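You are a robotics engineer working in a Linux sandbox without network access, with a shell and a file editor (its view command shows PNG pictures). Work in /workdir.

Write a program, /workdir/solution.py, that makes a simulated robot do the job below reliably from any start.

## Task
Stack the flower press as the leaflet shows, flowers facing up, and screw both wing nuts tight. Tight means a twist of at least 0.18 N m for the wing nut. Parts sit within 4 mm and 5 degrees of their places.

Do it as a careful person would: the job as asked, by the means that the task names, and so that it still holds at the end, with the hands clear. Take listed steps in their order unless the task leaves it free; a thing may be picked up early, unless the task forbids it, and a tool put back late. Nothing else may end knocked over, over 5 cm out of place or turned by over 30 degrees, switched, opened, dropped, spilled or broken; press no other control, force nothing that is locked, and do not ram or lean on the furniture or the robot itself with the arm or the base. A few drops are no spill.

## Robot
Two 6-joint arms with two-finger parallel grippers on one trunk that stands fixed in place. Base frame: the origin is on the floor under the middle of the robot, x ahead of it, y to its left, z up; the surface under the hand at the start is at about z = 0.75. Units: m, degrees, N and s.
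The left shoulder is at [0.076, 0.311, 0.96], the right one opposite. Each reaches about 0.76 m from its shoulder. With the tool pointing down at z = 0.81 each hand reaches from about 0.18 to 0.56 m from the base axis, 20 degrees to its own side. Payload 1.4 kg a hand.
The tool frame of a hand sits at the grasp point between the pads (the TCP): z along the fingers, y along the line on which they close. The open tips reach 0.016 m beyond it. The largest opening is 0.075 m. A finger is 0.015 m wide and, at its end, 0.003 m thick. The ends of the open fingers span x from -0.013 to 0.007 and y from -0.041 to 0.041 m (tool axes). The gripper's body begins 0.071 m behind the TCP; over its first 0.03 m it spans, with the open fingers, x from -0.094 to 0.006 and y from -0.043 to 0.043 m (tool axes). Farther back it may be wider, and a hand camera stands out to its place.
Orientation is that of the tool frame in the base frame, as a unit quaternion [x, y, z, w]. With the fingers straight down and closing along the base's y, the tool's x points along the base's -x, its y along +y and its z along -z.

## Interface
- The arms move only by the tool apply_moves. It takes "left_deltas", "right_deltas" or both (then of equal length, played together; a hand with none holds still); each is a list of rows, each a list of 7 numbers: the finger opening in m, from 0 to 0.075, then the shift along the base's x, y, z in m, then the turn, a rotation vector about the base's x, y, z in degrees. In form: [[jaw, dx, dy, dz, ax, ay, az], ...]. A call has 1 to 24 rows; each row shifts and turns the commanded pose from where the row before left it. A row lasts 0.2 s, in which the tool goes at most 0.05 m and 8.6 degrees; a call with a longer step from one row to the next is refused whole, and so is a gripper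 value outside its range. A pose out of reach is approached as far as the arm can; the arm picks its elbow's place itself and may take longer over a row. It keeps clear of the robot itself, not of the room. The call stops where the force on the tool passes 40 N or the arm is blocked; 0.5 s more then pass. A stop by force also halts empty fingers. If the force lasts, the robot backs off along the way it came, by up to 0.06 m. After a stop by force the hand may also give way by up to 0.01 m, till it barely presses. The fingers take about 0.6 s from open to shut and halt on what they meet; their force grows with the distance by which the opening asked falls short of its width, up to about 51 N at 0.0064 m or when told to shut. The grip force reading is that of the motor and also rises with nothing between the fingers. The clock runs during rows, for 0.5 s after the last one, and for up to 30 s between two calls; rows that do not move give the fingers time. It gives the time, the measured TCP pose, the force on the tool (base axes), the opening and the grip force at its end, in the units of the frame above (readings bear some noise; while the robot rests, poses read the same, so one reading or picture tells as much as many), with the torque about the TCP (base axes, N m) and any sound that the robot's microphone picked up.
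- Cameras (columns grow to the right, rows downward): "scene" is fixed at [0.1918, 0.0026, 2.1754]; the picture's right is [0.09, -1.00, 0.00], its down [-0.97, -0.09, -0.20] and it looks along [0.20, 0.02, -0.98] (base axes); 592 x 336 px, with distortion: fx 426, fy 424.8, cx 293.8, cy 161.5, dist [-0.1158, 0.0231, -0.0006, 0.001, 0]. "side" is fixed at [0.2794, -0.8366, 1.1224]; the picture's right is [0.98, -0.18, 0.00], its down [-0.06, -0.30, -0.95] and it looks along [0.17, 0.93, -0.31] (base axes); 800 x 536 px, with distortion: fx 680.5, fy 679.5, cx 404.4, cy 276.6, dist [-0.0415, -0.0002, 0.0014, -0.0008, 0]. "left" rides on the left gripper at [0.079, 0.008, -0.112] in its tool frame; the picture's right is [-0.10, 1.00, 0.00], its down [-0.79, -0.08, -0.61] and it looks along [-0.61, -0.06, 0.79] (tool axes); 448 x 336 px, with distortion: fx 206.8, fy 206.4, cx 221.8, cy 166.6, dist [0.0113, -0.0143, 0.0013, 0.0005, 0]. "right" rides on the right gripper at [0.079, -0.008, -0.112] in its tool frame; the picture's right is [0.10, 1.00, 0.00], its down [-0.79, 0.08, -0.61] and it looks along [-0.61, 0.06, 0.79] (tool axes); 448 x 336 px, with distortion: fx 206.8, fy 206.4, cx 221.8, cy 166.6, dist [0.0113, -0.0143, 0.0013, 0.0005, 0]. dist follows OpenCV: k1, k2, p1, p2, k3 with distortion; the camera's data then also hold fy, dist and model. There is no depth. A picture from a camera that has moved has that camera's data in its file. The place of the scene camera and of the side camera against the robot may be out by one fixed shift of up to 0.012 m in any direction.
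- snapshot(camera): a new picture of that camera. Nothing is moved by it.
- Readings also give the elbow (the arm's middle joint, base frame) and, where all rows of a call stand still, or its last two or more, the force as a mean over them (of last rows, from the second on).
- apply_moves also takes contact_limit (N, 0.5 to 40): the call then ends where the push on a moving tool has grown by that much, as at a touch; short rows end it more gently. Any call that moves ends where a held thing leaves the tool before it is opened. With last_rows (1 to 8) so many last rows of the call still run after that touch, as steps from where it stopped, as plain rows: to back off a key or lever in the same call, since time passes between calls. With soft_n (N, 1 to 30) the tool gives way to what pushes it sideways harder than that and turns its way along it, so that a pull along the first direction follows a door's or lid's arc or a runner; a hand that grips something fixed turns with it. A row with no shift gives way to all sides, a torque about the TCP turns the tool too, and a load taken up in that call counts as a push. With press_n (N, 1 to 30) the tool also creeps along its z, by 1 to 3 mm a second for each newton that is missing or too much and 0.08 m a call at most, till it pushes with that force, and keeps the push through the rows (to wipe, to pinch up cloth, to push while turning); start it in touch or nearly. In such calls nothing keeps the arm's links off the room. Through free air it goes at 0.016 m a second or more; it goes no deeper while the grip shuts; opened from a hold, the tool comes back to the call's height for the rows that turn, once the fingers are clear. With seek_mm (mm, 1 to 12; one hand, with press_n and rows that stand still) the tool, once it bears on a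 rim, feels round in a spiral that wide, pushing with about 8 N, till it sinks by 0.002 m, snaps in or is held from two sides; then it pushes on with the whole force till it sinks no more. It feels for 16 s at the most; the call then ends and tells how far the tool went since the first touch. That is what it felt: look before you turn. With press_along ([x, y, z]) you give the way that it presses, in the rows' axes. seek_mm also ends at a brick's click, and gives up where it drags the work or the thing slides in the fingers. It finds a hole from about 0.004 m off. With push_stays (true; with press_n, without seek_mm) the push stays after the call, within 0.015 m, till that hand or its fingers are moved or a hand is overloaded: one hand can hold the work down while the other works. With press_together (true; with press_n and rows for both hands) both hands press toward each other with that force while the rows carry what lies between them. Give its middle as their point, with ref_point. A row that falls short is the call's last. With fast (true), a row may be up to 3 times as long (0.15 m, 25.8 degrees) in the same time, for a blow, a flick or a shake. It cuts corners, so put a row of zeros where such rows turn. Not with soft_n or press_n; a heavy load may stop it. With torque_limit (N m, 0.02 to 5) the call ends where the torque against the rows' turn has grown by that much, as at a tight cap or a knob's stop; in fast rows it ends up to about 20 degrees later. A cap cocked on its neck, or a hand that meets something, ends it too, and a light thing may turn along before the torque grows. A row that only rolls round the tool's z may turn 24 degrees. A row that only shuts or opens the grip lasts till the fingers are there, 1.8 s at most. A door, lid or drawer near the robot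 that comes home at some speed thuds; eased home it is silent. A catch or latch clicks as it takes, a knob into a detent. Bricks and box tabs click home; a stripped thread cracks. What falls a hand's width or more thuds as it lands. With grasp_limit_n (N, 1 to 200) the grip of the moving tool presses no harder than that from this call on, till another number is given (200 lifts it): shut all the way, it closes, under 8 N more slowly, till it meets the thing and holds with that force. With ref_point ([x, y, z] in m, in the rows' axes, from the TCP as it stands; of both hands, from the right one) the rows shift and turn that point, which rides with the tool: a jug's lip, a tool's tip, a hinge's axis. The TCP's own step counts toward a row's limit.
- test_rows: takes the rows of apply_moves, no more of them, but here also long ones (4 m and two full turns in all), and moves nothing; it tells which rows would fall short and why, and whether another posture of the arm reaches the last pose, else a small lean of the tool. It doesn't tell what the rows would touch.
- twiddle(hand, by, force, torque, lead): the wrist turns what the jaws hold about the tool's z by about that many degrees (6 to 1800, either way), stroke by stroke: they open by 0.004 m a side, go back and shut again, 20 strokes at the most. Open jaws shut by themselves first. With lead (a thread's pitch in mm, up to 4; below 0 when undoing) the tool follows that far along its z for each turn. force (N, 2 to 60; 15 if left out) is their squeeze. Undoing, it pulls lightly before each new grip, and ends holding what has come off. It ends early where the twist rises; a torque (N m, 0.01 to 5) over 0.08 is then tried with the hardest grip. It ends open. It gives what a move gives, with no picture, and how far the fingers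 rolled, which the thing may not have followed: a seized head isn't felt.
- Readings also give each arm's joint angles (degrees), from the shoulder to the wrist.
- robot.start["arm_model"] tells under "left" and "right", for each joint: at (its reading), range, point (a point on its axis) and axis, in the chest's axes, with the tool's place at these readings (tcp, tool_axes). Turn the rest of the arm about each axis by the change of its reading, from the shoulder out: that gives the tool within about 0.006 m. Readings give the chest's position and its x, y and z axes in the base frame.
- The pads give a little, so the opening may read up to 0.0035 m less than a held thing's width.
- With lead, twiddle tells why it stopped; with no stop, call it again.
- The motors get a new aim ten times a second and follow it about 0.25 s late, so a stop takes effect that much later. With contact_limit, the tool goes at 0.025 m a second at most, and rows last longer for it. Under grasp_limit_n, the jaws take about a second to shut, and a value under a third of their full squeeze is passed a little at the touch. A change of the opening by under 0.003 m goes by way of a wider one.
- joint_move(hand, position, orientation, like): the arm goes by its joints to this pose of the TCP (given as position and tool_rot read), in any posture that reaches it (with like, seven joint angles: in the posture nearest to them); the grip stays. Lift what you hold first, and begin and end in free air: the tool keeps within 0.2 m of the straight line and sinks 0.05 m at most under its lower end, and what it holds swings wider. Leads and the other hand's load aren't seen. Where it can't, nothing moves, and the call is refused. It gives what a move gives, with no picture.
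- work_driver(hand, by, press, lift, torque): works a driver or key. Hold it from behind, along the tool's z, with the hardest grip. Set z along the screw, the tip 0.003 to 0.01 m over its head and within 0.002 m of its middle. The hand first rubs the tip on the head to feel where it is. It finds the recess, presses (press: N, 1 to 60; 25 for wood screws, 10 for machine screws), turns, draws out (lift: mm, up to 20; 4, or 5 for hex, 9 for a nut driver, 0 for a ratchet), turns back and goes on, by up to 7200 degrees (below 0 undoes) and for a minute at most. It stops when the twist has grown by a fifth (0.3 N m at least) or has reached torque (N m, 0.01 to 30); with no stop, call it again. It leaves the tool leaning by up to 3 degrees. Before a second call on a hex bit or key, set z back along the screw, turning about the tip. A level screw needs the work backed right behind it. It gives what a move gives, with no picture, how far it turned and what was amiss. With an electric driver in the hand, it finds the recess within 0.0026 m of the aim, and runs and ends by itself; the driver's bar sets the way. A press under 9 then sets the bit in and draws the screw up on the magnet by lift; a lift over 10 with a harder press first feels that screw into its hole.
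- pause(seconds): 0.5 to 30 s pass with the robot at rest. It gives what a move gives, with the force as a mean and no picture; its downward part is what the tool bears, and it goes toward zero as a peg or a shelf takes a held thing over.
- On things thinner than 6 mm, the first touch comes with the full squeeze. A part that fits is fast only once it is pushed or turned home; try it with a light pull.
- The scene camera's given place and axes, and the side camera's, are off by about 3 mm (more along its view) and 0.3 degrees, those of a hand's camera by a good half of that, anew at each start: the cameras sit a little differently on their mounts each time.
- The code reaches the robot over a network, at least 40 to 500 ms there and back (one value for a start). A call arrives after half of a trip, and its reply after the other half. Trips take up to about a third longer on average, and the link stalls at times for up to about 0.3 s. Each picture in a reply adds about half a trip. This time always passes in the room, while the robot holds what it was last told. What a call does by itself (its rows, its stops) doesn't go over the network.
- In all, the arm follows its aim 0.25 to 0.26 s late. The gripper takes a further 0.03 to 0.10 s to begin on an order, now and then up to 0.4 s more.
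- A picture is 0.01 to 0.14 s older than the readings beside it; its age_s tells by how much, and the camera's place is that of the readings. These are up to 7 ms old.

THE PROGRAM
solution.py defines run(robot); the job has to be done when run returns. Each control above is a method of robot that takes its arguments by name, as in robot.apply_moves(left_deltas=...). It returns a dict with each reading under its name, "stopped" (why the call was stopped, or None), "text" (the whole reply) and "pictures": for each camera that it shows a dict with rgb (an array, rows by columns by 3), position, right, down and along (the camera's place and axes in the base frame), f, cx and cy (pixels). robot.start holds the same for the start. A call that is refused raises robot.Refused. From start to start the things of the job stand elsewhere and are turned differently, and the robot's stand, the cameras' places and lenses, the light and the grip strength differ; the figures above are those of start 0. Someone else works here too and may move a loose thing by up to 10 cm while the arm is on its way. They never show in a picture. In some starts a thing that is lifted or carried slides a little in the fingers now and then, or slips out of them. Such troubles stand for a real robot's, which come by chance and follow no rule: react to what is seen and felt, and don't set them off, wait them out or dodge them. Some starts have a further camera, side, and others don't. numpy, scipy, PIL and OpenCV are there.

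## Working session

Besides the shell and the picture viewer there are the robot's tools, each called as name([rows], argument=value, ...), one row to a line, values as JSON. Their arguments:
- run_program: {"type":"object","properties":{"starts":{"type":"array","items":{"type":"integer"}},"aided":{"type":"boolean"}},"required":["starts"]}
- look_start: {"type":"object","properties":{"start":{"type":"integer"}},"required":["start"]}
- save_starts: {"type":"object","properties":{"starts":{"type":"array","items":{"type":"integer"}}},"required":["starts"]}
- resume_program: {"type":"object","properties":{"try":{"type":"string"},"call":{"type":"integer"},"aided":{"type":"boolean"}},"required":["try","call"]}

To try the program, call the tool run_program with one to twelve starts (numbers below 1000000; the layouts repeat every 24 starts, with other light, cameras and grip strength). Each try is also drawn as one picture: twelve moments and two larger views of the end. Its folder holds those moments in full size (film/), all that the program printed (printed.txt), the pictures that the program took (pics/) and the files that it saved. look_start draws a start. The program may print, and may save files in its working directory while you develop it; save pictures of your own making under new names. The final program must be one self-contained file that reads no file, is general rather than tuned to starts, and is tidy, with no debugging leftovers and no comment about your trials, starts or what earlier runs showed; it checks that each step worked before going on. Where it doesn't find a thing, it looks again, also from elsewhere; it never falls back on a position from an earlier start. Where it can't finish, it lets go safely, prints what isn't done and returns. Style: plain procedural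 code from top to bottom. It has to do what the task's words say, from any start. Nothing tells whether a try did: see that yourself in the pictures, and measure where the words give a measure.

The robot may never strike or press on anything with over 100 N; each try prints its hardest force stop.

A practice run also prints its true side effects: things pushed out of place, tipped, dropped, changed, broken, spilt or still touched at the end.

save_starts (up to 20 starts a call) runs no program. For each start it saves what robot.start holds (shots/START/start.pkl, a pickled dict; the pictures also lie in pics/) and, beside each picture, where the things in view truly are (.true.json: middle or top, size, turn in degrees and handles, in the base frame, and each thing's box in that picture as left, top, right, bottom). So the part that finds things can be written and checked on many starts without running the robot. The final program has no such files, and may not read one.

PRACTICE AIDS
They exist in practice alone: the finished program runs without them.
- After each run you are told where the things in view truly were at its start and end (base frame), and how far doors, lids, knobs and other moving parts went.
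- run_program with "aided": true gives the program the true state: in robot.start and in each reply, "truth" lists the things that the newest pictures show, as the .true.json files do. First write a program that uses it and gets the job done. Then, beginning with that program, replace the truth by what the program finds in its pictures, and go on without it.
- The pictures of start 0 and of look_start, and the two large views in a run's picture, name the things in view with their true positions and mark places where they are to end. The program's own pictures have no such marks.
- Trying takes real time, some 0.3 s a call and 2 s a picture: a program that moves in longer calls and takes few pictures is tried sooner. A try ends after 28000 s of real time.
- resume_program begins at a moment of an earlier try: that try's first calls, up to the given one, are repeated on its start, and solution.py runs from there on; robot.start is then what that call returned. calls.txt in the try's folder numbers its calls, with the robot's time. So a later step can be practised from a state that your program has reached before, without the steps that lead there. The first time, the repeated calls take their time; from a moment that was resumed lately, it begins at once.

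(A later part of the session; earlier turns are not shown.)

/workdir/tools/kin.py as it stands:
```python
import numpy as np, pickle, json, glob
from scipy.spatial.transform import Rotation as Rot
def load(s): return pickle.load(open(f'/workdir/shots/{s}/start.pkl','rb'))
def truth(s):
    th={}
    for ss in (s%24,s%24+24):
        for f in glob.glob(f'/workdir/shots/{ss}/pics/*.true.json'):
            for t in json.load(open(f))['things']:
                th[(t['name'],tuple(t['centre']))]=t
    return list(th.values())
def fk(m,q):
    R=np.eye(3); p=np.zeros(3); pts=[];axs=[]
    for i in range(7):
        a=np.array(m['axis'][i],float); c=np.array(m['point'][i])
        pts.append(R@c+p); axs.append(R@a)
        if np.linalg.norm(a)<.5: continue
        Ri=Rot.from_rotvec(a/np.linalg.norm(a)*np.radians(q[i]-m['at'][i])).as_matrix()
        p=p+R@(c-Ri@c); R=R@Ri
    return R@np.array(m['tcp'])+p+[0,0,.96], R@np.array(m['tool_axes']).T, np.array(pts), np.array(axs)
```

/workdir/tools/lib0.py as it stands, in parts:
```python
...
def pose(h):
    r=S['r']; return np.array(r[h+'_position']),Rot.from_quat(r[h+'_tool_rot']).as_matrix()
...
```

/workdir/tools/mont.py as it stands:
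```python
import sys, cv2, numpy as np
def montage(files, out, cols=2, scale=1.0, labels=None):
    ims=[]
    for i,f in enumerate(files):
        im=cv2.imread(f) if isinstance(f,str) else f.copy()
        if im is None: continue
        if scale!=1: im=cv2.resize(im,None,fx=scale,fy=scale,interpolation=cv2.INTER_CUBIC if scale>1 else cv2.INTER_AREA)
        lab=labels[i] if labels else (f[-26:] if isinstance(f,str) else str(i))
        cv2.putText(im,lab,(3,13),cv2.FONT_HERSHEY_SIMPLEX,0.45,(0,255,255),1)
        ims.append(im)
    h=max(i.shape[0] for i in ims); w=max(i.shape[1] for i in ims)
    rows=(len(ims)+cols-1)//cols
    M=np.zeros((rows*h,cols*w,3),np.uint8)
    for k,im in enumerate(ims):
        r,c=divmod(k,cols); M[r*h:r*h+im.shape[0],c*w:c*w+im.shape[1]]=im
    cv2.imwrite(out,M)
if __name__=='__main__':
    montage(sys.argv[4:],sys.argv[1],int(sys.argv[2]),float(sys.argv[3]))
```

run_program(starts=[10])

```text
start 10: the program ran to its end; ended at 150 s after 117 calls; force stops 0; side effects: none; picture: runs/004_start10/film.png
truly, at the start (base frame, m): press base middle [0.6, 0.167, 0.778], turned -95.0 degrees; corrugated spacer middle [0.376, 0.398, 0.763], turned -87.0 degrees; pink flower blotter middle [0.461, -0.094, 0.763], turned -88.0 degrees; corrugated spacer middle [0.462, 0.403, 0.763], turned -87.0 degrees; yellow flower blotter middle [0.635, -0.087, 0.763], turned -88.0 degrees; corrugated spacer middle [0.549, 0.408, 0.763], turned -87.0 degrees; blue flower blotter middle [0.374, -0.097, 0.763], turned -88.0 degrees; corrugated spacer middle [0.636, 0.413, 0.763], turned -87.0 degrees; press board middle [0.44, -0.132, 0.77], turned 94.0 degrees; washer middle [0.38, 0.257, 0.764], turned -116.0 degrees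; washer middle [0.357, 0.21, 0.764], turned -116.0 degrees; wing nut middle [0.417, 0.052, 0.758], turned 34.0 degrees; wing nut middle [0.476, 0.09, 0.758], turned 167.0 degrees; washer rest middle [0.369, 0.233, 0.756], turned -116.0 degrees; drying rest middle [0.506, 0.405, 0.756], turned -87.0 degrees; drying rest middle [0.505, -0.092, 0.756], turned -88.0 degrees
truly, at the end (base frame, m): press base middle [0.6, 0.167, 0.778], turned -95.0 degrees; corrugated spacer middle [0.376, 0.398, 0.763], turned -87.0 degrees; pink flower blotter middle [0.461, -0.094, 0.763], turned -88.0 degrees; corrugated spacer middle [0.462, 0.403, 0.763], turned -87.0 degrees; yellow flower blotter middle [0.635, -0.087, 0.763], turned -88.0 degrees; corrugated spacer middle [0.549, 0.408, 0.763], turned -87.0 degrees; blue flower blotter middle [0.374, -0.097, 0.763], turned -88.0 degrees; corrugated spacer middle [0.636, 0.413, 0.763], turned -87.0 degrees; press board middle [0.44, -0.132, 0.77], turned 94.0 degrees; washer middle [0.38, 0.257, 0.764], turned -116.0 degrees; washer middle [0.357, 0.21, 0.764], turned -116.0 degrees; wing nut middle [0.417, 0.052, 0.758], turned 34.0 degrees; wing nut middle [0.476, 0.09, 0.758], turned 167.0 degrees; washer rest middle [0.369, 0.233, 0.756], turned -116.0 degrees; drying rest middle [0.506, 0.405, 0.756], turned -87.0 degrees
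, 17.4] None 
(0.4, 0.1, 0.86, 0, 0, 0) t 118.4 [0.4008, -0.0985, 0.8626] [-0.001, 1.0, 0.002, 0.008] F [-2.2, -1.1, -0.6] M [0.07, -0.05, 0.04] w 0.0749 0.1 [27.7, 39.0, 0.0, 78.9, 61.2, 90.2, 27.6] None 
(0.45, 0.05, 0.86, 0, 0, 0) t 120.4 [0.4461, -0.055, 0.858] [0.003, 1.0, -0.005, -0.006] F [-6.1, -3.5, -1.4] M [0.01, 0.0, 0.03] w 0.0749 0.0 [29.7, 59.1, 0.0, 44.1, 77.6, 90.1, 30.0] None 
(0.42, 0.0, 0.86, -40, 0, 0) t 123.2 [0.4435, 0.0207, 0.8616] [-0.339, 0.939, 0.023, 0.06] F [-6.6, -5.8, -2.1] M [0.34, -0.41, -0.02] w 0.0749 0.1 [39.9, 67.9, 0.0, 25.3, 79.5, 90.0, 0.2] None 
(0.45, 0.05, 0.86, -90, 0, 0) t 126.2 [0.4297, -0.0647, 0.8612] [0.707, -0.705, 0.041, 0.04] F [4.4, 3.4, 0.8] M [-0.03, 0.03, -0.06] w 0.0749 0.0 [38.9, 52.3, 0.0, 57.5, 74.3, 95.2, -51.1] None 
(0.45, 0.1, 0.86, 30, 0, 0) t 130.9 [0.4471, -0.1027, 0.8563] [0.254, 0.967, -0.006, -0.004] F [1.6, 0.8, 0.2] M [-0.03, 0.03, 0.03] w 0.0749 0.1 [22.5, 47.6, 0.0, 65.7, 67.5, 90.2, 52.0] None 
(0.5, 0.05, 0.86, -20, 20, 0) t 133.9 [0.5021, -0.0498, 0.863] [-0.164, 0.971, 0.035, 0.168] F [1.3, 0.0, 0.0] M [0.0, 0.02, -0.03] w 0.0749 0.0 [29.6, 48.4, 0.0, 62.4, 49.5, 92.8, 10.0] None 
(0.45, 0.25, 0.85, 0, 0, 0) t 136.7 [0.4518, -0.2491, 0.8488] [-0.003, 1.0, 0.001, 0.005] F [2.7, 0.9, 0.4] M [-0.04, -0.02, -0.05] w 0.0749 0.1 [6.7, 41.1, 0.0, 78.5, 59.7, 89.9, 6.2] None 
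(0.47, 0.25, 0.85, 0, 0, 0) t 138.5 [0.4676, -0.2498, 0.8527] [-0.003, 1.0, 0.002, 0.0] F [-3.2, -1.5, -0.5] M [0.0, -0.05, -0.03] w 0.0749 0.2 [6.3, 45.3, 0.0, 70.6, 64.1, 89.8, 6.0] None 
(0.45, 0.25, 0.85, 0, 0, 0) t 140.2 [0.4488, -0.2506, 0.8457] [-0.001, 1.0, 0.0, -0.01] F [2.2, 0.2, 0.1] M [0.02, 0.04, 0.01] w 0.0749 0.0 [6.5, 42.3, 0.0, 77.5, 61.2, 89.9, 6.4] None 
(0.45, 0.27, 0.85, 0, 0, 0) t 142.0 [0.4501, -0.2688, 0.8507] [0.001, 1.0, -0.001, 0.002] F [3.3, -0.6, 0.1] M [0.0, 0.03, -0.01] w 0.0749 0.0 [4.1, 40.5, 0.0, 79.2, 60.1, 90.1, 4.3] None 
(0.45, 0.25, 0.85, 0, 0, 0) t 143.8 [0.4505, -0.2505, 0.8526] [0.0, 1.0, 0.0, 0.005] F [-2.3, -0.4, -0.5] M [-0.02, -0.03, 0.04] w 0.0749 0.0 [6.5, 40.6, 0.0, 78.6, 60.2, 90.1, 6.5] None 
(0.45, 0.23, 0.85, 0, 0, 0) t 145.6 [0.4516, -0.2301, 0.8506] [-0.002, 1.0, 0.0, 0.004] F [-1.9, -0.6, -0.3] M [0.01, 0.02, 0.01] w 0.0749 0.1 [9.2, 41.7, 0.0, 77.2, 60.6, 90.1, 9.0] None 
(0.45, 0.25, 0.85, 0, 0, 0) t 147.3 [0.4487, -0.2494, 0.8469] [0.003, 1.0, -0.002, -0.004] F [1.3, 0.8, -0.3] M [-0.04, 0.01, -0.02] w 0.0749 0.0 [6.7, 41.8, 0.0, 78.1, 60.7, 90.1, 7.1] None
```

```bash
cd /workdir; cut -c1-200 runs/004_start10/printed.txt | head -32; ls runs/004_start10/pics/*left.png | wc -l; python3 tools/mont.py view/a.png 4 1 $(ls runs/004_start10/pics/*left.png | sed -n '2,5p;8,9p;11,14p;17,22p')
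```

```text
(0.4, 0.25, 0.92, 0, 0, 0) t 6.0 [0.3958, 0.253, 0.9182] [0.003, 1.0, -0.004, -0.007] F [-1.4, 0.2, -0.2] M [-0.01, 0.06, -0.04] w 0.0749 0.0 [6.9, 26.2, 0.0, 86.5, 68.0, 89.5, 6.5] None 
(0.45, 0.25, 0.85, 0, 0, 0) t 8.1 [0.451, 0.2477, 0.8523] [0.0, 1.0, -0.003, 0.003] F [-0.4, 0.1, -0.3] M [-0.01, 0.04, 0.03] w 0.0749 0.0 [6.7, 41.0, 0.0, 78.0, 60.6, 89.6, 6.7] None 
(0.45, 0.25, 0.85, -45, 0, 0) t 10.9 [0.4511, 0.2514, 0.8454] [0.379, 0.926, 0.0, 0.0] F [1.3, -0.7, -0.3] M [-0.02, 0.02, -0.01] w 0.0749 0.0 [10.6, 40.0, 0.0, 81.4, 58.6, 90.0, -33.9] None 
(0.45, 0.25, 0.85, -90, 0, 0) t 13.7 [0.4499, 0.2503, 0.8499] [0.708, 0.706, -0.001, 0.002] F [2.7, -0.3, -0.5] M [-0.03, 0.04, 0.03] w 0.0749 0.1 [13.5, 33.3, 0.0, 91.5, 55.1, 89.8, -76.6] None 
(0.45, 0.25, 0.85, -45, 0, 0) t 16.4 [0.4505, 0.2475, 0.8536] [0.386, 0.923, 0.003, 0.003] F [-2.5, 0.7, -0.2] M [-0.03, 0.0, 0.0] w 0.0749 0.0 [11.3, 39.0, 0.0, 81.2, 59.4, 90.3, -34.0] None 
(0.45, 0.25, 0.85, 0, 0, 0) t 19.2 [0.4501, 0.2514, 0.85] [0.002, 1.0, -0.001, 0.0] F [0.3, -0.3, 0.7] M [-0.01, -0.01, -0.03] w 0.0749 0.0 [6.4, 41.3, 0.0, 78.2, 60.6, 89.9, 6.2] None 
(0.45, 0.25, 0.85, 45, 0, 0) t 22.0 [0.4494, 0.2497, 0.8466] [-0.385, 0.923, 0.0, -0.004] F [2.0, -0.6, 0.3] M [0.0, 0.05, -0.05] w 0.0749 0.1 [2.5, 38.3, 0.0, 84.2, 58.0, 89.8, 47.8] None 
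(0.45, 0.25, 0.85, 90, 0, 0) t 24.8 [0.4507, 0.2503, 0.8501] [-0.705, 0.709, 0.002, 0.001] F [2.0, 0.4, -0.2] M [0.04, -0.01, 0.0] w 0.0749 0.1 [0.9, 31.4, 0.0, 94.3, 54.4, 90.2, 90.6] None 
(0.52, 0.25, 0.83, 90, 0, 0) t 26.8 [0.5205, 0.2498, 0.8333] [0.708, -0.706, 0.002, -0.005] F [-2.2, -0.1, 0.5] M [0.03, 0.01, 0.03] w 0.0749 0.2 [0.9, 47.3, 0.0, 71.4, 60.6, 90.2, 91.1] None 
(0.52, 0.25, 0.83, 0, 0, 0) t 30.7 [0.5195, 0.2512, 0.8305] [-0.006, 1.0, 0.002, 0.001] F [0.2, 0.3, 0.2] M [-0.02, 0.01, 0.02] w 0.0749 0.1 [5.5, 62.3, 0.0, 44.2, 73.5, 90.2, 6.3] None 
(0.58, 0.25, 0.85, 0, 25, 0) t 33.2 [0.5746, 0.2487, 0.8407] [0.002, 0.979, -0.002, 0.202] F [-9.1, 1.8, -1.4] M [-0.04, -0.11, -0.05] w 0.0749 0.0 [5.9, 48.2, 0.0, 68.6, 39.9, 92.1, 5.3] None 
skip left [0.5  0.25 0.88] 0 -10 0 (array([  5.57534106,  73.6339894 ,   0.        ,  13.76      ,
       102.55965192,  89.03333348,   5.49116077]), np.float64(-0.012623723709951795))
skip left [0.45 0.25 0.88] 0 -25 0 (array([  5.7087902 ,  76.9332922 ,   0.        ,  13.76      ,
       114.19776851,  87.59064095,   5.17697619]), np.float64(-0.011215264698531735))
(0.4, 0.2, 0.88, 0, 0, 20) t 35.8 [0.4078, 0.2018, 0.8866] [0.004, 0.985, 0.175, 0.01] F [2.0, -0.2, -0.9] M [-0.03, 0.0, -0.01] w 0.0749 0.1 [21.9, 37.3, 0.0, 78.5, 70.8, 109.1, 22.5] None 
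(0.4, 0.3, 0.88, 0, 0, -20) t 38.5 [0.3997, 0.2989, 0.8821] [-0.003, 0.986, -0.168, 0.005] F [-1.1, -0.5, -0.9] M [0.0, 0.0, -0.01] w 0.0749 0.0 [-8.1, 29.1, 0.0, 92.4, 60.6, 70.7, -8.2] None 
(0.35, 0.25, 0.83, 0, 0, 0) t 40.7 [0.3504, 0.2494, 0.8305] [0.002, 1.0, -0.007, -0.004] F [0.4, 0.5, 0.7] M [0.01, 0.01, -0.04] w 0.0749 0.0 [8.2, 23.4, 0.0, 111.8, 45.1, 89.2, 8.0] None 
(0.33, 0.2, 0.9, 0, 0, 0) t 42.9 [0.3299, 0.2009, 0.8965] [0.0, 1.0, -0.002, -0.002] F [0.5, -0.1, -0.4] M [0.0, -0.05, -0.01] w 0.0749 0.1 [17.4, 15.4, 0.0, 106.4, 58.4, 89.8, 17.4] None 
(0.4, 0.1, 0.86, 0, 0, 0) t 45.3 [0.397, 0.0995, 0.8634] [0.0, 1.0, -0.002, 0.002] F [-1.5, 0.3, -0.5] M [-0.05, -0.01, 0.01] w 0.0749 0.1 [27.7, 38.6, 0.0, 79.5, 61.6, 90.0, 27.7] None 
(0.45, 0.05, 0.86, 0, 0, 0) t 47.2 [0.4463, 0.0532, 0.8505] [0.001, 1.0, 0.017, -0.02] F [9.3, -5.5, 0.7] M [0.04, 0.13, 0.01] w 0.0749 0.1 [30.0, 63.5, 0.0, 37.8, 81.6, 90.5, 29.9] None 
(0.42, 0.0, 0.86, -40, 0, 0) t 49.8 [0.4262, -0.0026, 0.8701] [0.337, 0.941, -0.016, 0.017] F [3.1, -2.5, 0.0] M [0.07, -0.02, 0.01] w 0.0749 0.0 [39.2, 65.5, 0.0, 28.5, 83.5, 88.9, -0.2] None 
(0.45, 0.05, 0.86, -90, 0, 0) t 52.9 [0.4408, 0.0537, 0.8478] [0.709, 0.705, -0.004, -0.018] F [2.0, -1.4, -1.8] M [0.03, 0.03, 0.05] w 0.0749 0.1 [37.3, 55.2, 0.0, 54.0, 73.0, 89.9, -53.0] None 
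(0.45, 0.1, 0.86, 30, 0, 0) t 57.7 [0.4574, 0.0944, 0.8682] [-0.256, 0.967, 0.018, 0.002] F [4.5, -1.2, 0.8] M [-0.03, -0.01, 0.04] w 0.0749 0.1 [23.5, 51.2, 0.0, 56.3, 73.6, 91.6, 53.1] None 
(0.5, 0.05, 0.86, -20, 20, 0) t 60.6 [0.5013, 0.0532, 0.8589] [0.165, 0.971, -0.032, 0.17] F [0.9, -1.3, 0.7] M [0.01, 0.01, -0.01] w 0.0749 0.1 [29.4, 47.8, 0.0, 64.5, 47.9, 93.1, 9.6] None 
(0.45, 0.25, 0.85, 0, 0, 0) t 63.4 [0.4492, 0.249, 0.85] [0.002, 1.0, -0.001, 0.002] F [1.9, 0.3, 0.3] M [0.02, 0.08, 0.0] w 0.0749 0.0 [6.7, 40.9, 0.0, 78.8, 60.1, 89.9, 6.5] None 
(0.47, 0.25, 0.85, 0, 0, 0) t 65.2 [0.4697, 0.249, 0.8558] [0.002, 1.0, -0.001, 0.005] F [-1.2, -0.1, -0.5] M [-0.02, 0.03, -0.02] w 0.0749 0.1 [6.4, 45.0, 0.0, 70.2, 64.2, 90.0, 6.3] None 
(0.45, 0.25, 0.85, 0, 0, 0) t 67.0 [0.4488, 0.2505, 0.8428] [0.0, 1.0, 0.001, -0.011] F [1.9, -0.1, -0.9] M [0.04, 0.03, 0.0] w 0.0749 0.1 [6.5, 42.8, 0.0, 77.5, 61.0, 89.9, 6.5] None 
(0.45, 0.27, 0.85, 0, 0, 0) t 68.8 [0.451, 0.2702, 0.8519] [-0.002, 1.0, -0.001, 0.002] F [1.7, 0.1, 0.3] M [-0.01, 0.05, 0.0] w 0.0749 0.0 [3.9, 40.7, 0.0, 78.5, 60.5, 89.9, 4.1] None 
(0.45, 0.25, 0.85, 0, 0, 0) t 70.5 [0.4502, 0.2508, 0.8526] [0.003, 1.0, -0.001, 0.003] F [0.4, 0.7, -0.3] M [0.0, -0.01, 0.0] w 0.0749 0.0 [6.5, 40.8, 0.0, 78.4, 60.5, 89.9, 6.1] None 
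(0.45, 0.23, 0.85, 0, 0, 0) t 72.3 [0.4513, 0.2297, 0.8536] [0.0, 1.0, -0.002, 0.004] F [-2.1, 0.8, -0.6] M [-0.01, 0.0, -0.01] w 0.0749 0.1 [9.1, 41.4, 0.0, 77.0, 61.1, 89.9, 9.1] None 
(0.45, 0.25, 0.85, 0, 0, 0) t 74.0 [0.4493, 0.2483, 0.8489] [-0.001, 1.0, 0.0, -0.001] F [1.0, -0.2, -0.2] M [0.0, 0.03, 0.02] w 0.0749 0.1 [6.8, 41.3, 0.0, 78.3, 60.5, 90.0, 6.9] None 
29
```

View /workdir/view/a.png

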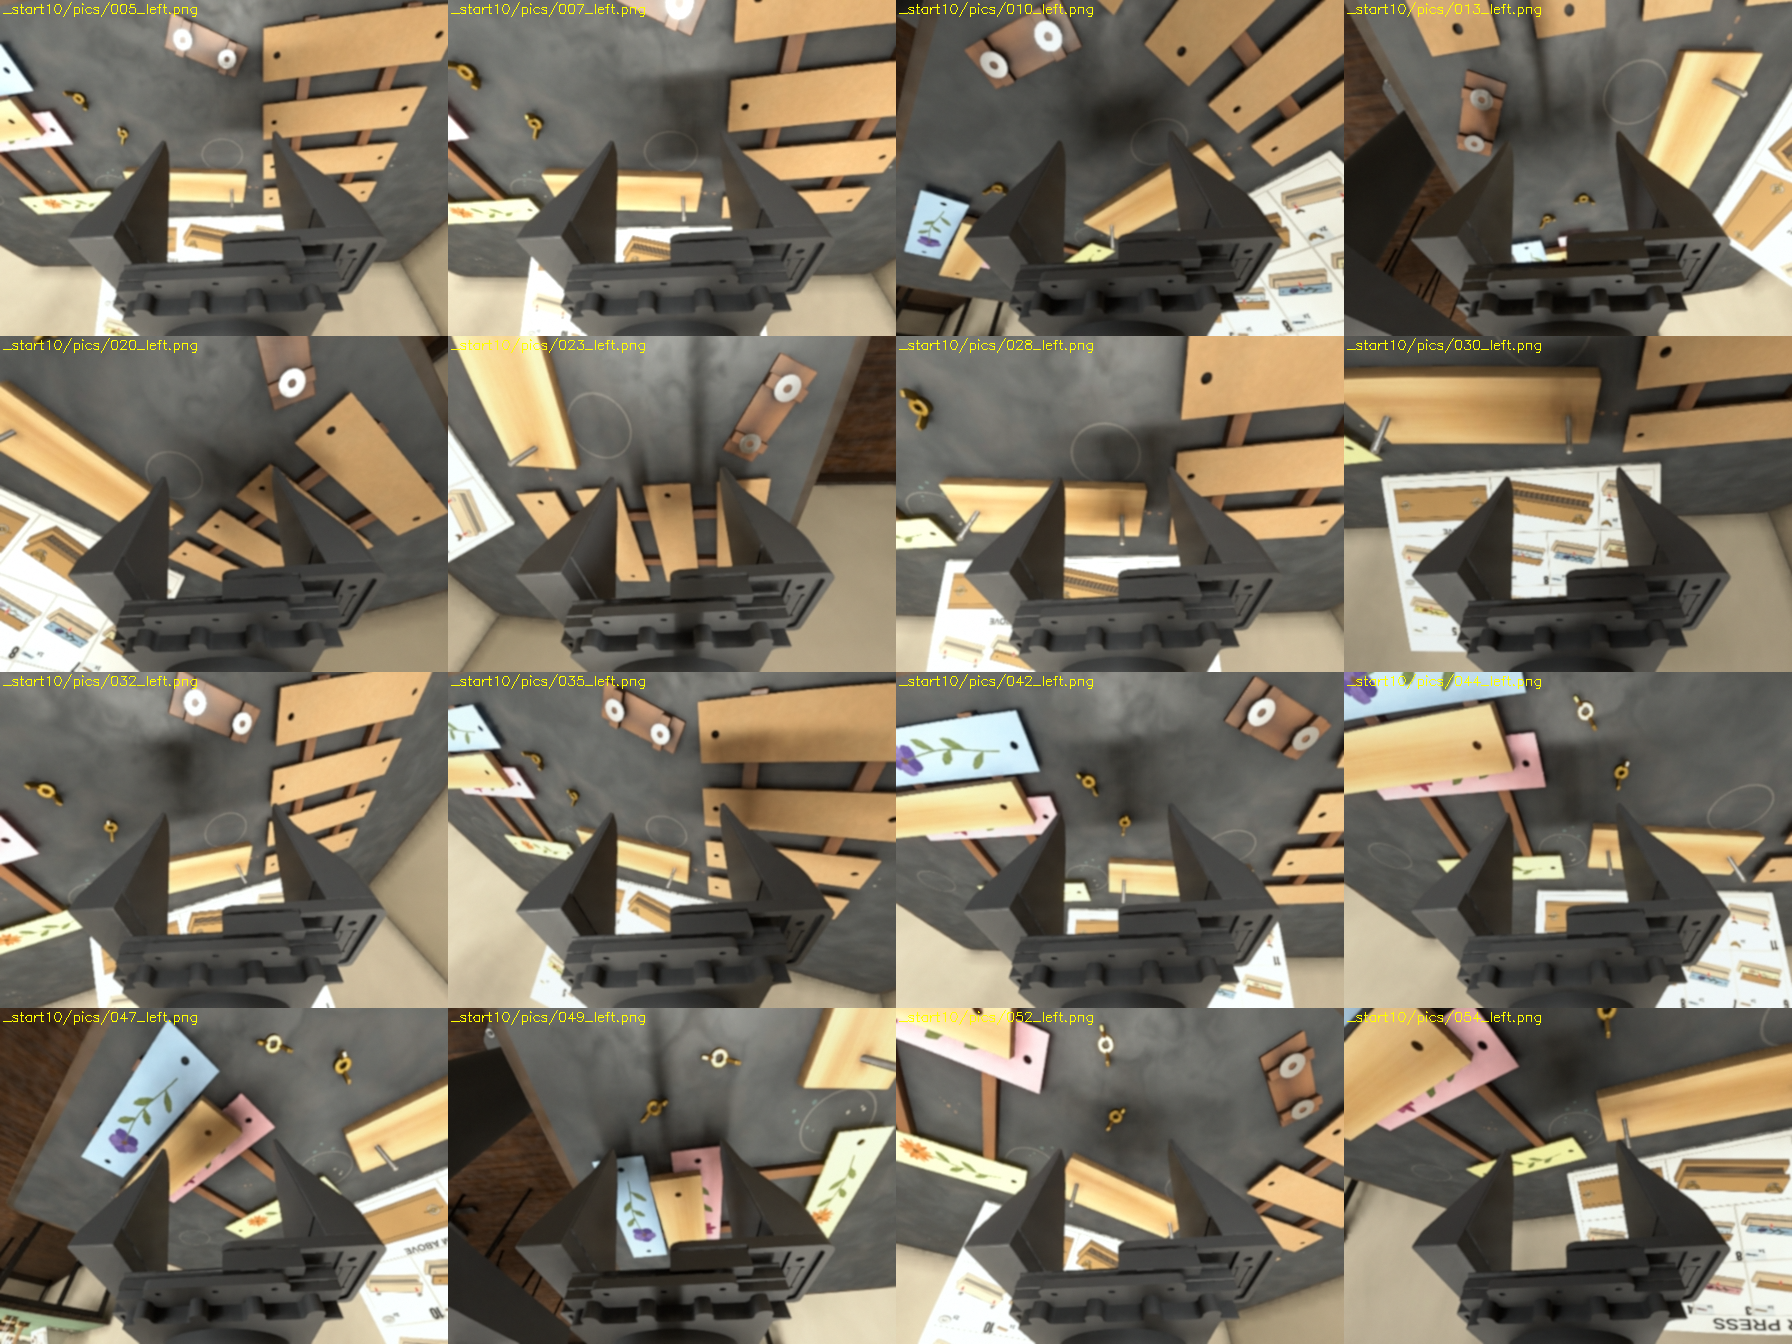

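```bash
cd /workdir; cat > tools/vis0.py <<'EOF'
import numpy as np, cv2
from scipy.spatial.transform import Rotation as Rot
def campose(pic): return np.array(pic['position'],float), np.array([pic['right'],pic['down'],pic['along']],float).T
def project(pic,P,pose=None):
    c,R=pose or campose(pic)
    X=(np.asarray(P,float)-c)@R; z=np.maximum(X[...,2],1e-3); x=X[...,0]/z; y=X[...,1]/z
    k1,k2,p1,p2,k3=pic.get('dist',[0]*5); r2=np.minimum(x*x+y*y,2.5); f=1+k1*r2+k2*r2*r2+k3*r2**3
    return np.stack([pic['f']*(x*f+2*p1*x*y+p2*(r2+2*x*x))+pic['cx'], pic.get('fy',pic['f'])*(y*f+p1*(r2+2*y*y)+2*p2*x*y)+pic['cy']],-1)
def rect(t,z=None):
    a=np.radians(t['yaw']); u=np.array([np.cos(a),np.sin(a),0]); v=np.array([-u[1],u[0],0]); c=np.array(t['centre'],float); c[2]=t['foot_top_z'][1] if z is None else z
    return np.array([c+i*u*t['size'][0]/2+j*v*t['size'][1]/2 for i,j in((1,1),(-1,1),(-1,-1),(1,-1))])
def draw(im,pic,P,pose=None,col=(0,255,0),s=1,closed=True):
    P=np.array(P); Q=np.concatenate([np.linspace(P[i],P[(i+1)%len(P)],8) for i in range(len(P)-(not closed))])
    c,R=pose or campose(pic)
    if ((Q-c)@R[:,2]).min()<.02: return
    uv=(project(pic,Q,pose)+.5)*s-.5
    cv2.polylines(im,[np.round(np.clip(uv,-5000,5000)*16).astype(np.int32)],False,col,1,cv2.LINE_AA,4)
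EOF
python3 - <<'EOF'
import sys; sys.path.insert(0,'tools')
from kin import *; from vis0 import *; from mont import montage
L=pickle.load(open('runs/004_start10/log.pkl','rb')); T=truth(10)
ims=[]
for i in (1,4,8,13,29,32,36,46):
    e=L[i]; im=e['pic']['rgb'][...,::-1].copy()
    for t in T: draw(im,e['pic'],rect(t,.765 if 'base' in t['name'] else None))
    ims.append(im)
montage(ims,'view/a.png',4)
EOF
```

```text
(no output)
```

View /workdir/view/a.png

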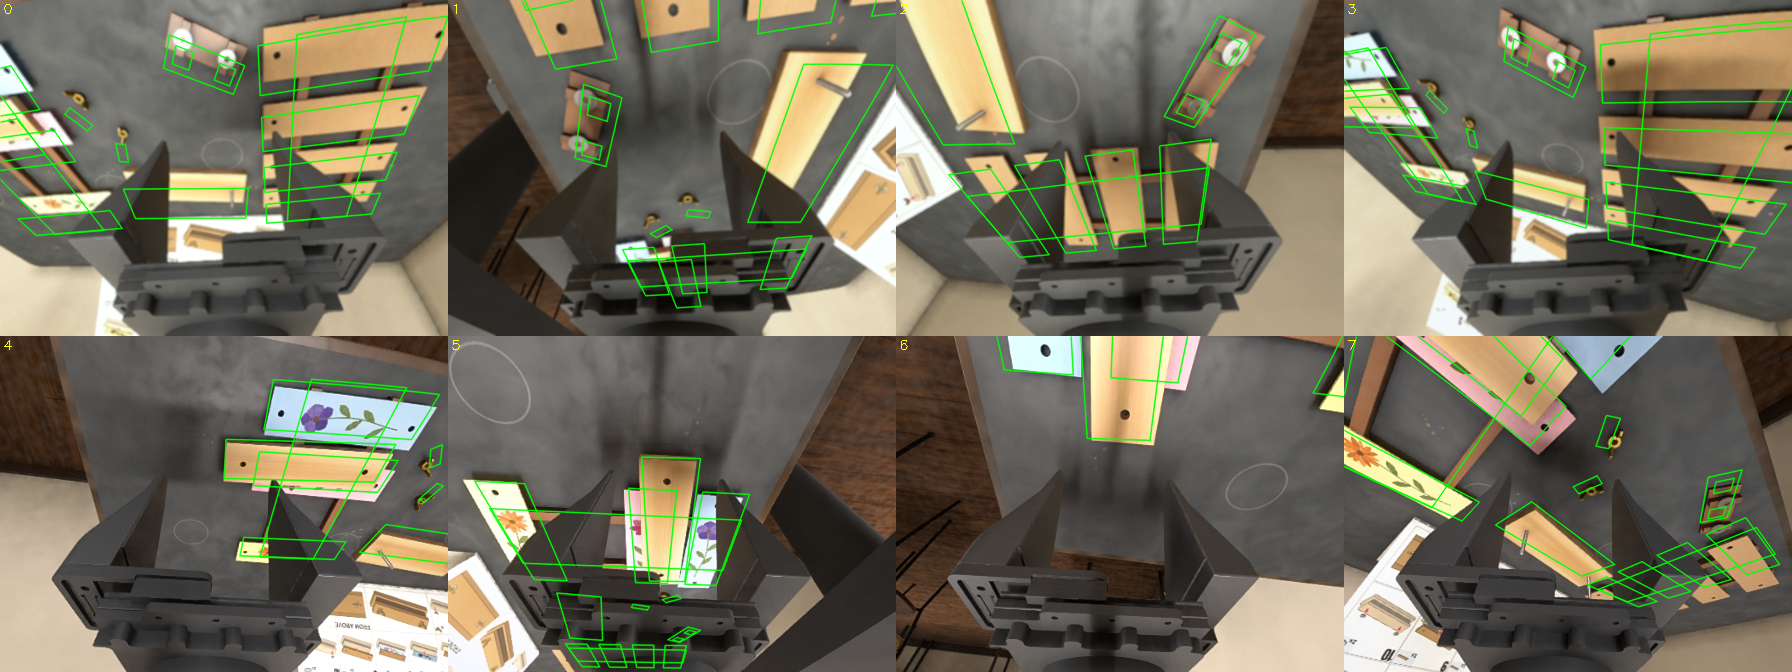

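```bash
cd /workdir; cat > tools/fit0.py <<'EOF'
import numpy as np, cv2
from scipy.optimize import least_squares
from scipy.ndimage import map_coordinates
from vis0 import *
def grip_mask(pics):
    g=np.array([cv2.GaussianBlur(p['rgb'].max(2).astype(np.float32),(0,0),1) for p in pics])
    m=(np.percentile(g,92,axis=0)<125).astype(np.uint8); m[:120]=0; m[262:]=1
    return cv2.dilate(m,np.ones((9,9),np.uint8))>0
def inside(poly,uv):
    s=[np.cross(poly[(i+1)%4]-poly[i],uv-poly[i]) for i in range(4)]
    s=np.array(s); return (s>0).all(0)|(s<0).all(0)
def measure(pic,pose,polys,mask,rng):
    g=cv2.GaussianBlur(pic['rgb'].astype(np.float32).mean(2),(0,0),.7 if rng<6 else 1.2)
    out=[]
    for k,P in enumerate(polys):
        c=P.mean(0)
        for i in range(4):
            a,b=P[i],P[(i+1)%4]; n=int(np.linalg.norm(b-a)/.006)
            t=np.linspace(.06,.94,n)[:,None]; Q=a+(b-a)*t
            uv=project(pic,Q,pose); d=project(pic,Q+(b-a)*1e-3,pose)-uv
            N=np.stack([d[:,1],-d[:,0]],1); N/=np.linalg.norm(N,axis=1,keepdims=True)+1e-12
            o=project(pic,Q+((a+b)/2-c)*1e-2,pose)-uv; N*=np.sign((N*o).sum(1))[:,None]
            ok=(uv[:,0]>4)&(uv[:,0]<443)&(uv[:,1]>4)&(uv[:,1]<331)&((Q-pose[0])@pose[1][:,2]>.05)
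            s=np.arange(-rng,rng+.01,.5)
            xy=uv[:,None]+N[:,None]*s[None,:,None]
            pr=map_coordinates(g,[xy[...,1],xy[...,0]],order=1,mode='nearest')
            gr=pr[:,:-2]-pr[:,2:]; j=gr.argmax(1); jj=np.clip(j,1,gr.shape[1]-2); r=np.arange(n)
            y0,y1,y2=gr[r,jj-1],gr[r,jj],gr[r,jj+1]
            off=s[jj+1]+.5*np.clip(.5*(y0-y2)/(y0-2*y1+y2-1e-9),-1,1)
            e=uv+N*off[:,None]
            ok&=(j==jj)&(y1>8)&~mask[np.clip(e[:,1],0,335).astype(int),np.clip(e[:,0],0,447).astype(int)]&~mask[np.clip(uv[:,1],0,335).astype(int),np.clip(uv[:,0],0,447).astype(int)]
            for m in np.where(ok)[0]: out.append((k,i,t[m,0],*e[m],*N[m]))
    return np.array(out).reshape(-1,7)
def pts(polys,M):
    P=np.array(polys); k=M[:,0].astype(int); i=M[:,1].astype(int)
    return P[k,i]+(P[k,(i+1)%4]-P[k,i])*M[:,2:3]
def moved(pose,x): return pose[0]+x[:3], Rot.from_rotvec(x[3:6]).as_matrix()@pose[1]
def fitcam(pic,pose,polys,mask,rngs=(10,6,4,2.5,2.5)):
    for rng in rngs:
        M=measure(pic,pose,polys,mask,rng)
        if len(M)<20: return None
        Q=pts(polys,M)
        f=lambda x: np.r_[((project(pic,Q,moved(pose,x))-M[:,3:5])*M[:,5:7]).sum(1),x[:3]*20,x[3:]*3]
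        r=least_squares(f,np.zeros(6),loss='cauchy',f_scale=rng/5); pose=moved(pose,r.x)
    return pose,M,np.sqrt(np.median(r.fun**2)),np.sqrt(np.diag(np.linalg.inv(r.jac.T@r.jac)))*.5
def coarse(pic,polys,mask):
    g=cv2.GaussianBlur(pic['rgb'].astype(np.float32).mean(2),(0,0),2); pose=campose(pic)
    A=[];B=[]
    for P in polys:
        c=P.mean(0)
        for i in range(4):
            a,b=P[i],P[(i+1)%4]; Q=a+(b-a)*np.linspace(.06,.94,int(np.linalg.norm(b-a)/.012))[:,None]; o=(a+b)/2-c; o*=.005/np.linalg.norm(o)
            A.append(Q-o);B.append(Q+o)
    A=np.concatenate(A);B=np.concatenate(B); best=(-1e9,None)
    rs=np.random.default_rng(0)
    def score(x):
        p=moved(pose,x); a=project(pic,A,p); b=project(pic,B,p)
        ok=(a>0).all(1)&(a<[447,335]).all(1)&(b>0).all(1)&(b<[447,335]).all(1)
        a=a[ok].astype(int);b=b[ok].astype(int); k=~mask[a[:,1],a[:,0]]&~mask[b[:,1],b[:,0]]
        return np.clip(g[a[k,1],a[k,0]]-g[b[k,1],b[k,0]],-40,60).sum()
    mu=np.zeros(6); sd=np.array([.005,.005,.005,.05,.05,.05])
    for it in range(10):
        X=mu+sd*rs.standard_normal((150,6)); s=np.array([score(x) for x in X]); E=X[np.argsort(-s)[:15]]; mu=E.mean(0); sd=.7*E.std(0)+.3*sd
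    return moved(pose,mu)
EOF
cat > tools/cal0.py <<'EOF'
import sys,warnings; sys.path.insert(0,'/workdir/tools'); warnings.simplefilter('ignore')
from kin import *; from fit0 import *; from mont import montage
np.set_printoptions(precision=1,suppress=True,linewidth=170)
run=sys.argv[1]; s=int(run.split('start')[1].strip('/'))
L=pickle.load(open(run+'/log.pkl','rb')); T=[t for t in truth(s) if t['size'][0]>=.2 and t['tilt']==0]
polys=[rect(t,.765 if 'base' in t['name'] else None) for t in T]
res=[];ims=[]
for h in('left','right'):
    E=[e for e in L if e['cam']==h]; mask=grip_mask([e['pic'] for e in E])
    for e in E:
        pic=e['pic']; f=fitcam(pic,coarse(pic,polys,mask),polys,mask)
        if f is None: print('none'); continue
        p0=campose(pic); pose,M,rms,sd=f
        Rt=Rot.from_quat(e['r'][h+'_tool_rot']).as_matrix(); pt=np.array(e['r'][h+'_position']); dR=pose[1]@p0[1].T
        print(h[0],np.array(e['r'][h+'_joint angles'])[[0,1,3,4,5,6]],'dtcp',(pose[0]+dR@(pt-p0[0])-pt)*1000,'rot',Rot.from_matrix(dR).as_rotvec(degrees=True),len(M),'%.2f'%rms,'sd %.1f %.2f'%(sd[:3].max()*1000,np.degrees(sd[3:].max())))
        res.append(dict(e=e,pose=pose,M=M,rms=rms,sd=sd))
pickle.dump((res,T,polys),open(run+'/fits.pkl','wb'))
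EOF
time python3 tools/cal0.py runs/004_start10
```

```text
l [ 6.9 26.2 86.5 68.  89.5  6.5] dtcp [1.8 0.2 0.1] rot [-1.3 -6.   1.3] 420 0.30 sd 0.4 0.07
l [ 6.7 41.  78.  60.6 89.6  6.7] dtcp [ 0.9 -1.5  1. ] rot [-1.3 -5.8  1.2] 295 0.33 sd 0.5 0.12
l [ 10.6  40.   81.4  58.6  90.  -33.9] dtcp [ 0.9 -3.7  0.7] rot [-1.7 -6.   1.5] 307 0.27 sd 0.4 0.07
l [ 13.5  33.3  91.5  55.1  89.8 -76.6] dtcp [-0.8 -7.   3.3] rot [-2.3 -6.1  1.4] 128 0.08 sd 0.4 0.09
l [ 11.3  39.   81.2  59.4  90.3 -34. ] dtcp [ 0.4 -5.9  0.9] rot [-1.8 -6.1  1.2] 310 0.25 sd 0.4 0.07
l [ 6.4 41.3 78.2 60.6 89.9  6.2] dtcp [ 1.3 -1.2  0.6] rot [-1.2 -5.8  1.1] 292 0.31 sd 0.5 0.11
l [ 2.5 38.3 84.2 58.  89.8 47.8] dtcp [0.3 2.3 1.6] rot [-1.  -5.9  1.1] 236 0.24 sd 0.5 0.08
l [ 0.9 31.4 94.3 54.4 90.2 90.6] dtcp [-2.2  2.8  4.6] rot [-0.9 -6.1  1.1] 224 0.18 sd 0.5 0.09
l [ 0.9 47.3 71.4 60.6 90.2 91.1] dtcp [-4.3  3.   5.3] rot [-0.9 -6.2  1. ] 181 0.27 sd 0.5 0.09
l [ 5.5 62.3 44.2 73.5 90.2  6.3] dtcp [-3.8  1.   1. ] rot [-0.9 -5.5  1.6] 225 0.29 sd 0.7 0.16
l [ 5.9 48.2 68.6 39.9 92.1  5.3] dtcp [-1.3  0.7 12.1] rot [-1.4 -5.5  1.4] 193 0.26 sd 0.8 0.19
l [ 21.9  37.3  78.5  70.8 109.1  22.5] dtcp [-0.6 -6.1 -2.1] rot [-3.  -6.   1.3] 331 0.24 sd 0.5 0.08
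l [-8.1 29.1 92.4 60.6 70.7 -8.2] dtcp [ 1.4  5.2 -0.3] rot [ 0.4 -5.7  1.1] 438 0.35 sd 0.3 0.06
l [  8.2  23.4 111.8  45.1  89.2   8. ] dtcp [ 2.5 -1.7  0.8] rot [-1.3 -5.8  1.3] 251 0.29 sd 0.3 0.07
l [ 17.4  15.4 106.4  58.4  89.8  17.4] dtcp [ 1.5 -5.2  0.7] rot [-2.2 -5.7  1.3] 397 0.38 sd 0.5 0.06
l [27.7 38.6 79.5 61.6 90.  27.7] dtcp [-0.7 -8.6  0.6] rot [-2.8 -5.1  1.4] 284 0.45 sd 0.4 0.09
l [30.  63.5 37.8 81.6 90.5 29.9] dtcp [ 10.8 -15.8  14.6] rot [-4.7 -8.   1.4] 231 0.37 sd 0.6 0.14
l [39.2 65.5 28.5 83.5 88.9 -0.2] dtcp [-9.  -8.6 -3.4] rot [-3.3 -4.6  1.3] 204 0.25 sd 0.4 0.08
l [ 37.3  55.2  54.   73.   89.9 -53. ] dtcp [-11.1 -10.4  -5.9] rot [-2.4 -3.5  1.1] 198 0.23 sd 0.4 0.10
l [23.5 51.2 56.3 73.6 91.6 53.1] dtcp [-3.4 -6.4  1.6] rot [-2.6 -5.2  1. ] 274 0.34 sd 0.4 0.07
l [29.4 47.8 64.5 47.9 93.1  9.6] dtcp [-0.9 -9.9  6.4] rot [-3.1 -5.1  1.1] 177 0.24 sd 0.6 0.12
l [ 6.7 40.9 78.8 60.1 89.9  6.5] dtcp [ 1.5 -0.4  0.6] rot [-1.2 -5.9  1.3] 291 0.31 sd 0.5 0.11
l [ 6.4 45.  70.2 64.2 90.   6.3] dtcp [ 0.8 -1.3  1.3] rot [-1.2 -5.8  1.2] 285 0.32 sd 0.6 0.14
l [ 6.5 42.8 77.5 61.  89.9  6.5] dtcp [ 1.2 -0.5  0.1] rot [-1.2 -5.8  1.3] 270 0.33 sd 0.5 0.13
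l [ 3.9 40.7 78.5 60.5 89.9  4.1] dtcp [1.8 0.2 1. ] rot [-1.  -5.8  1.3] 300 0.26 sd 0.6 0.13
l [ 6.5 40.8 78.4 60.5 89.9  6.1] dtcp [1.4 0.4 1.2] rot [-1.2 -5.8  1.3] 296 0.35 sd 0.5 0.12
l [ 9.1 41.4 77.  61.1 89.9  9.1] dtcp [ 1.1 -0.7  1.2] rot [-1.4 -5.8  1.4] 293 0.34 sd 0.4 0.10
l [ 6.8 41.3 78.3 60.5 90.   6.9] dtcp [ 1.2 -1.5  0.5] rot [-1.3 -5.9  1.2] 286 0.31 sd 0.5 0.11
r [ 7.1 26.2 85.8 67.4 89.7  7. ] dtcp [-0.4  1.6  1.1] rot [-1.3  1.4  2.2] 273 0.24 sd 0.6 0.11
r [ 7.1 40.4 79.1 60.7 89.9  7. ] dtcp [-0.6  2.2  1.3] rot [-1.   1.7  2.5] 208 0.26 sd 0.4 0.10
r [ 10.6  40.4  81.2  59.   90.2 -34. ] dtcp [-0.2 -0.5  1.9] rot [-1.4  1.5  2.1] 126 0.24 sd 0.7 0.15
r [ 13.1  33.4  90.9  55.8  89.7 -76.8] dtcp [ 0.3 -0.8  0.7] rot [-1.3  1.6  2.3] 144 0.20 sd 0.9 0.17
r [ 11.4  38.7  81.9  58.6  90.1 -34.2] dtcp [-0.6  1.5  2. ] rot [-1.4  1.4  2.4] 141 0.24 sd 0.7 0.14
r [ 6.6 41.7 77.6 61.1 90.1  6.3] dtcp [-0.2  2.5  0.8] rot [-0.9  1.8  2.6] 192 0.26 sd 0.4 0.10
r [ 2.5 38.2 84.1 58.1 89.9 47.6] dtcp [-0.8  3.8  1.1] rot [-1.   2.2  2.6] 113 0.24 sd 1.2 0.32
r [ 0.9 31.3 94.7 54.4 90.1 90.8] dtcp [-0.8  5.8  0.7] rot [-1.9  2.3  2.4] 59 0.19 sd 3.6 1.04
r [ 0.8 46.9 72.1 59.8 90.  91.1] dtcp [ 0.1  5.  -0.4] rot [-1.7  2.3  2.4] 63 0.19 sd 2.3 0.73
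r [ 5.6 62.5 43.7 73.5 90.3  6.1] dtcp [-0.7  0.4  3.5] rot [-1.7  1.6  2.2] 88 0.22 sd 1.6 0.32
r [ 6.  48.3 68.  39.9 92.5  5.4] dtcp [-0.2  0.9 -4. ] rot [-2.1  2.9  1.5] 69 0.11 sd 5.8 0.69
r [ 22.3  37.5  79.4  70.5 108.5  23.3] dtcp [2.5 1.6 2.8] rot [-2.   2.3  2. ] 180 0.24 sd 0.9 0.17
r [-8.6 29.2 92.1 61.1 70.8 -8.9] dtcp [-0.3  4.2  0.2] rot [-0.7  0.7  2.4] 402 0.21 sd 0.5 0.07
r [  8.2  23.7 112.4  44.4  89.3   8. ] dtcp [-1.2  2.1  2.4] rot [-1.4  1.8  2.1] 113 0.15 sd 1.0 0.22
r [ 17.5  15.8 105.4  59.1  89.9  17.4] dtcp [ 1.2  0.2 -0. ] rot [-1.5  1.1  2.3] 211 0.19 sd 0.7 0.08
r [27.7 39.  78.9 61.2 90.2 27.6] dtcp [ 3.  -1.9  0.1] rot [-2.   0.8  2.3] 251 0.29 sd 0.3 0.08
r [29.7 59.1 44.1 77.6 90.1 30. ] dtcp [ 3.9 -3.  -0.1] rot [-1.9  1.1  2.4] 242 0.30 sd 0.4 0.10
r [39.9 67.9 25.3 79.5 90.   0.2] dtcp [ 0.8 -8.7 -6. ] rot [-2.5  0.4  2.2] 266 0.19 sd 0.5 0.08
r [ 38.9  52.3  57.5  74.3  95.2 -51.1] dtcp [12.8  3.6 10.1] rot [-0.5 -0.6  2.5] 198 0.29 sd 0.8 0.16
r [22.5 47.6 65.7 67.5 90.2 52. ] dtcp [ 1.5 -0.7 -0.9] rot [-1.7  1.5  2.6] 231 0.37 sd 0.5 0.10
r [29.6 48.4 62.4 49.5 92.8 10. ] dtcp [ 2.4 -4.6 -3.2] rot [-2.9  1.   2.1] 271 0.24 sd 0.5 0.13
r [ 6.7 41.1 78.5 59.7 89.9  6.2] dtcp [-0.2  1.6  0.8] rot [-1.1  1.7  2.4] 190 0.26 sd 0.4 0.10
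r [ 6.3 45.3 70.6 64.1 89.8  6. ] dtcp [0.3 2.5 1. ] rot [-0.9  1.8  2.5] 181 0.26 sd 0.6 0.14
r [ 6.5 42.3 77.5 61.2 89.9  6.4] dtcp [-0.3  1.7  0.7] rot [-0.9  1.8  2.4] 195 0.27 sd 0.4 0.10
r [ 4.1 40.5 79.2 60.1 90.1  4.3] dtcp [-0.6  2.8  0.2] rot [-0.7  2.   2.5] 177 0.25 sd 0.5 0.13
r [ 6.5 40.6 78.6 60.2 90.1  6.5] dtcp [-0.3  0.8  0.7] rot [-1.   1.7  2.3] 189 0.27 sd 0.4 0.11
r [ 9.2 41.7 77.2 60.6 90.1  9. ] dtcp [0.5 0.5 0.4] rot [-1.1  1.5  2.4] 204 0.27 sd 0.5 0.10
r [ 6.7 41.8 78.1 60.7 90.1  7.1] dtcp [-0.4  2.5  0.6] rot [-1.   1.8  2.5] 193 0.29 sd 0.4 0.10
real	0m53.981s
user	0m53.660s
sys	0m0.324s
```

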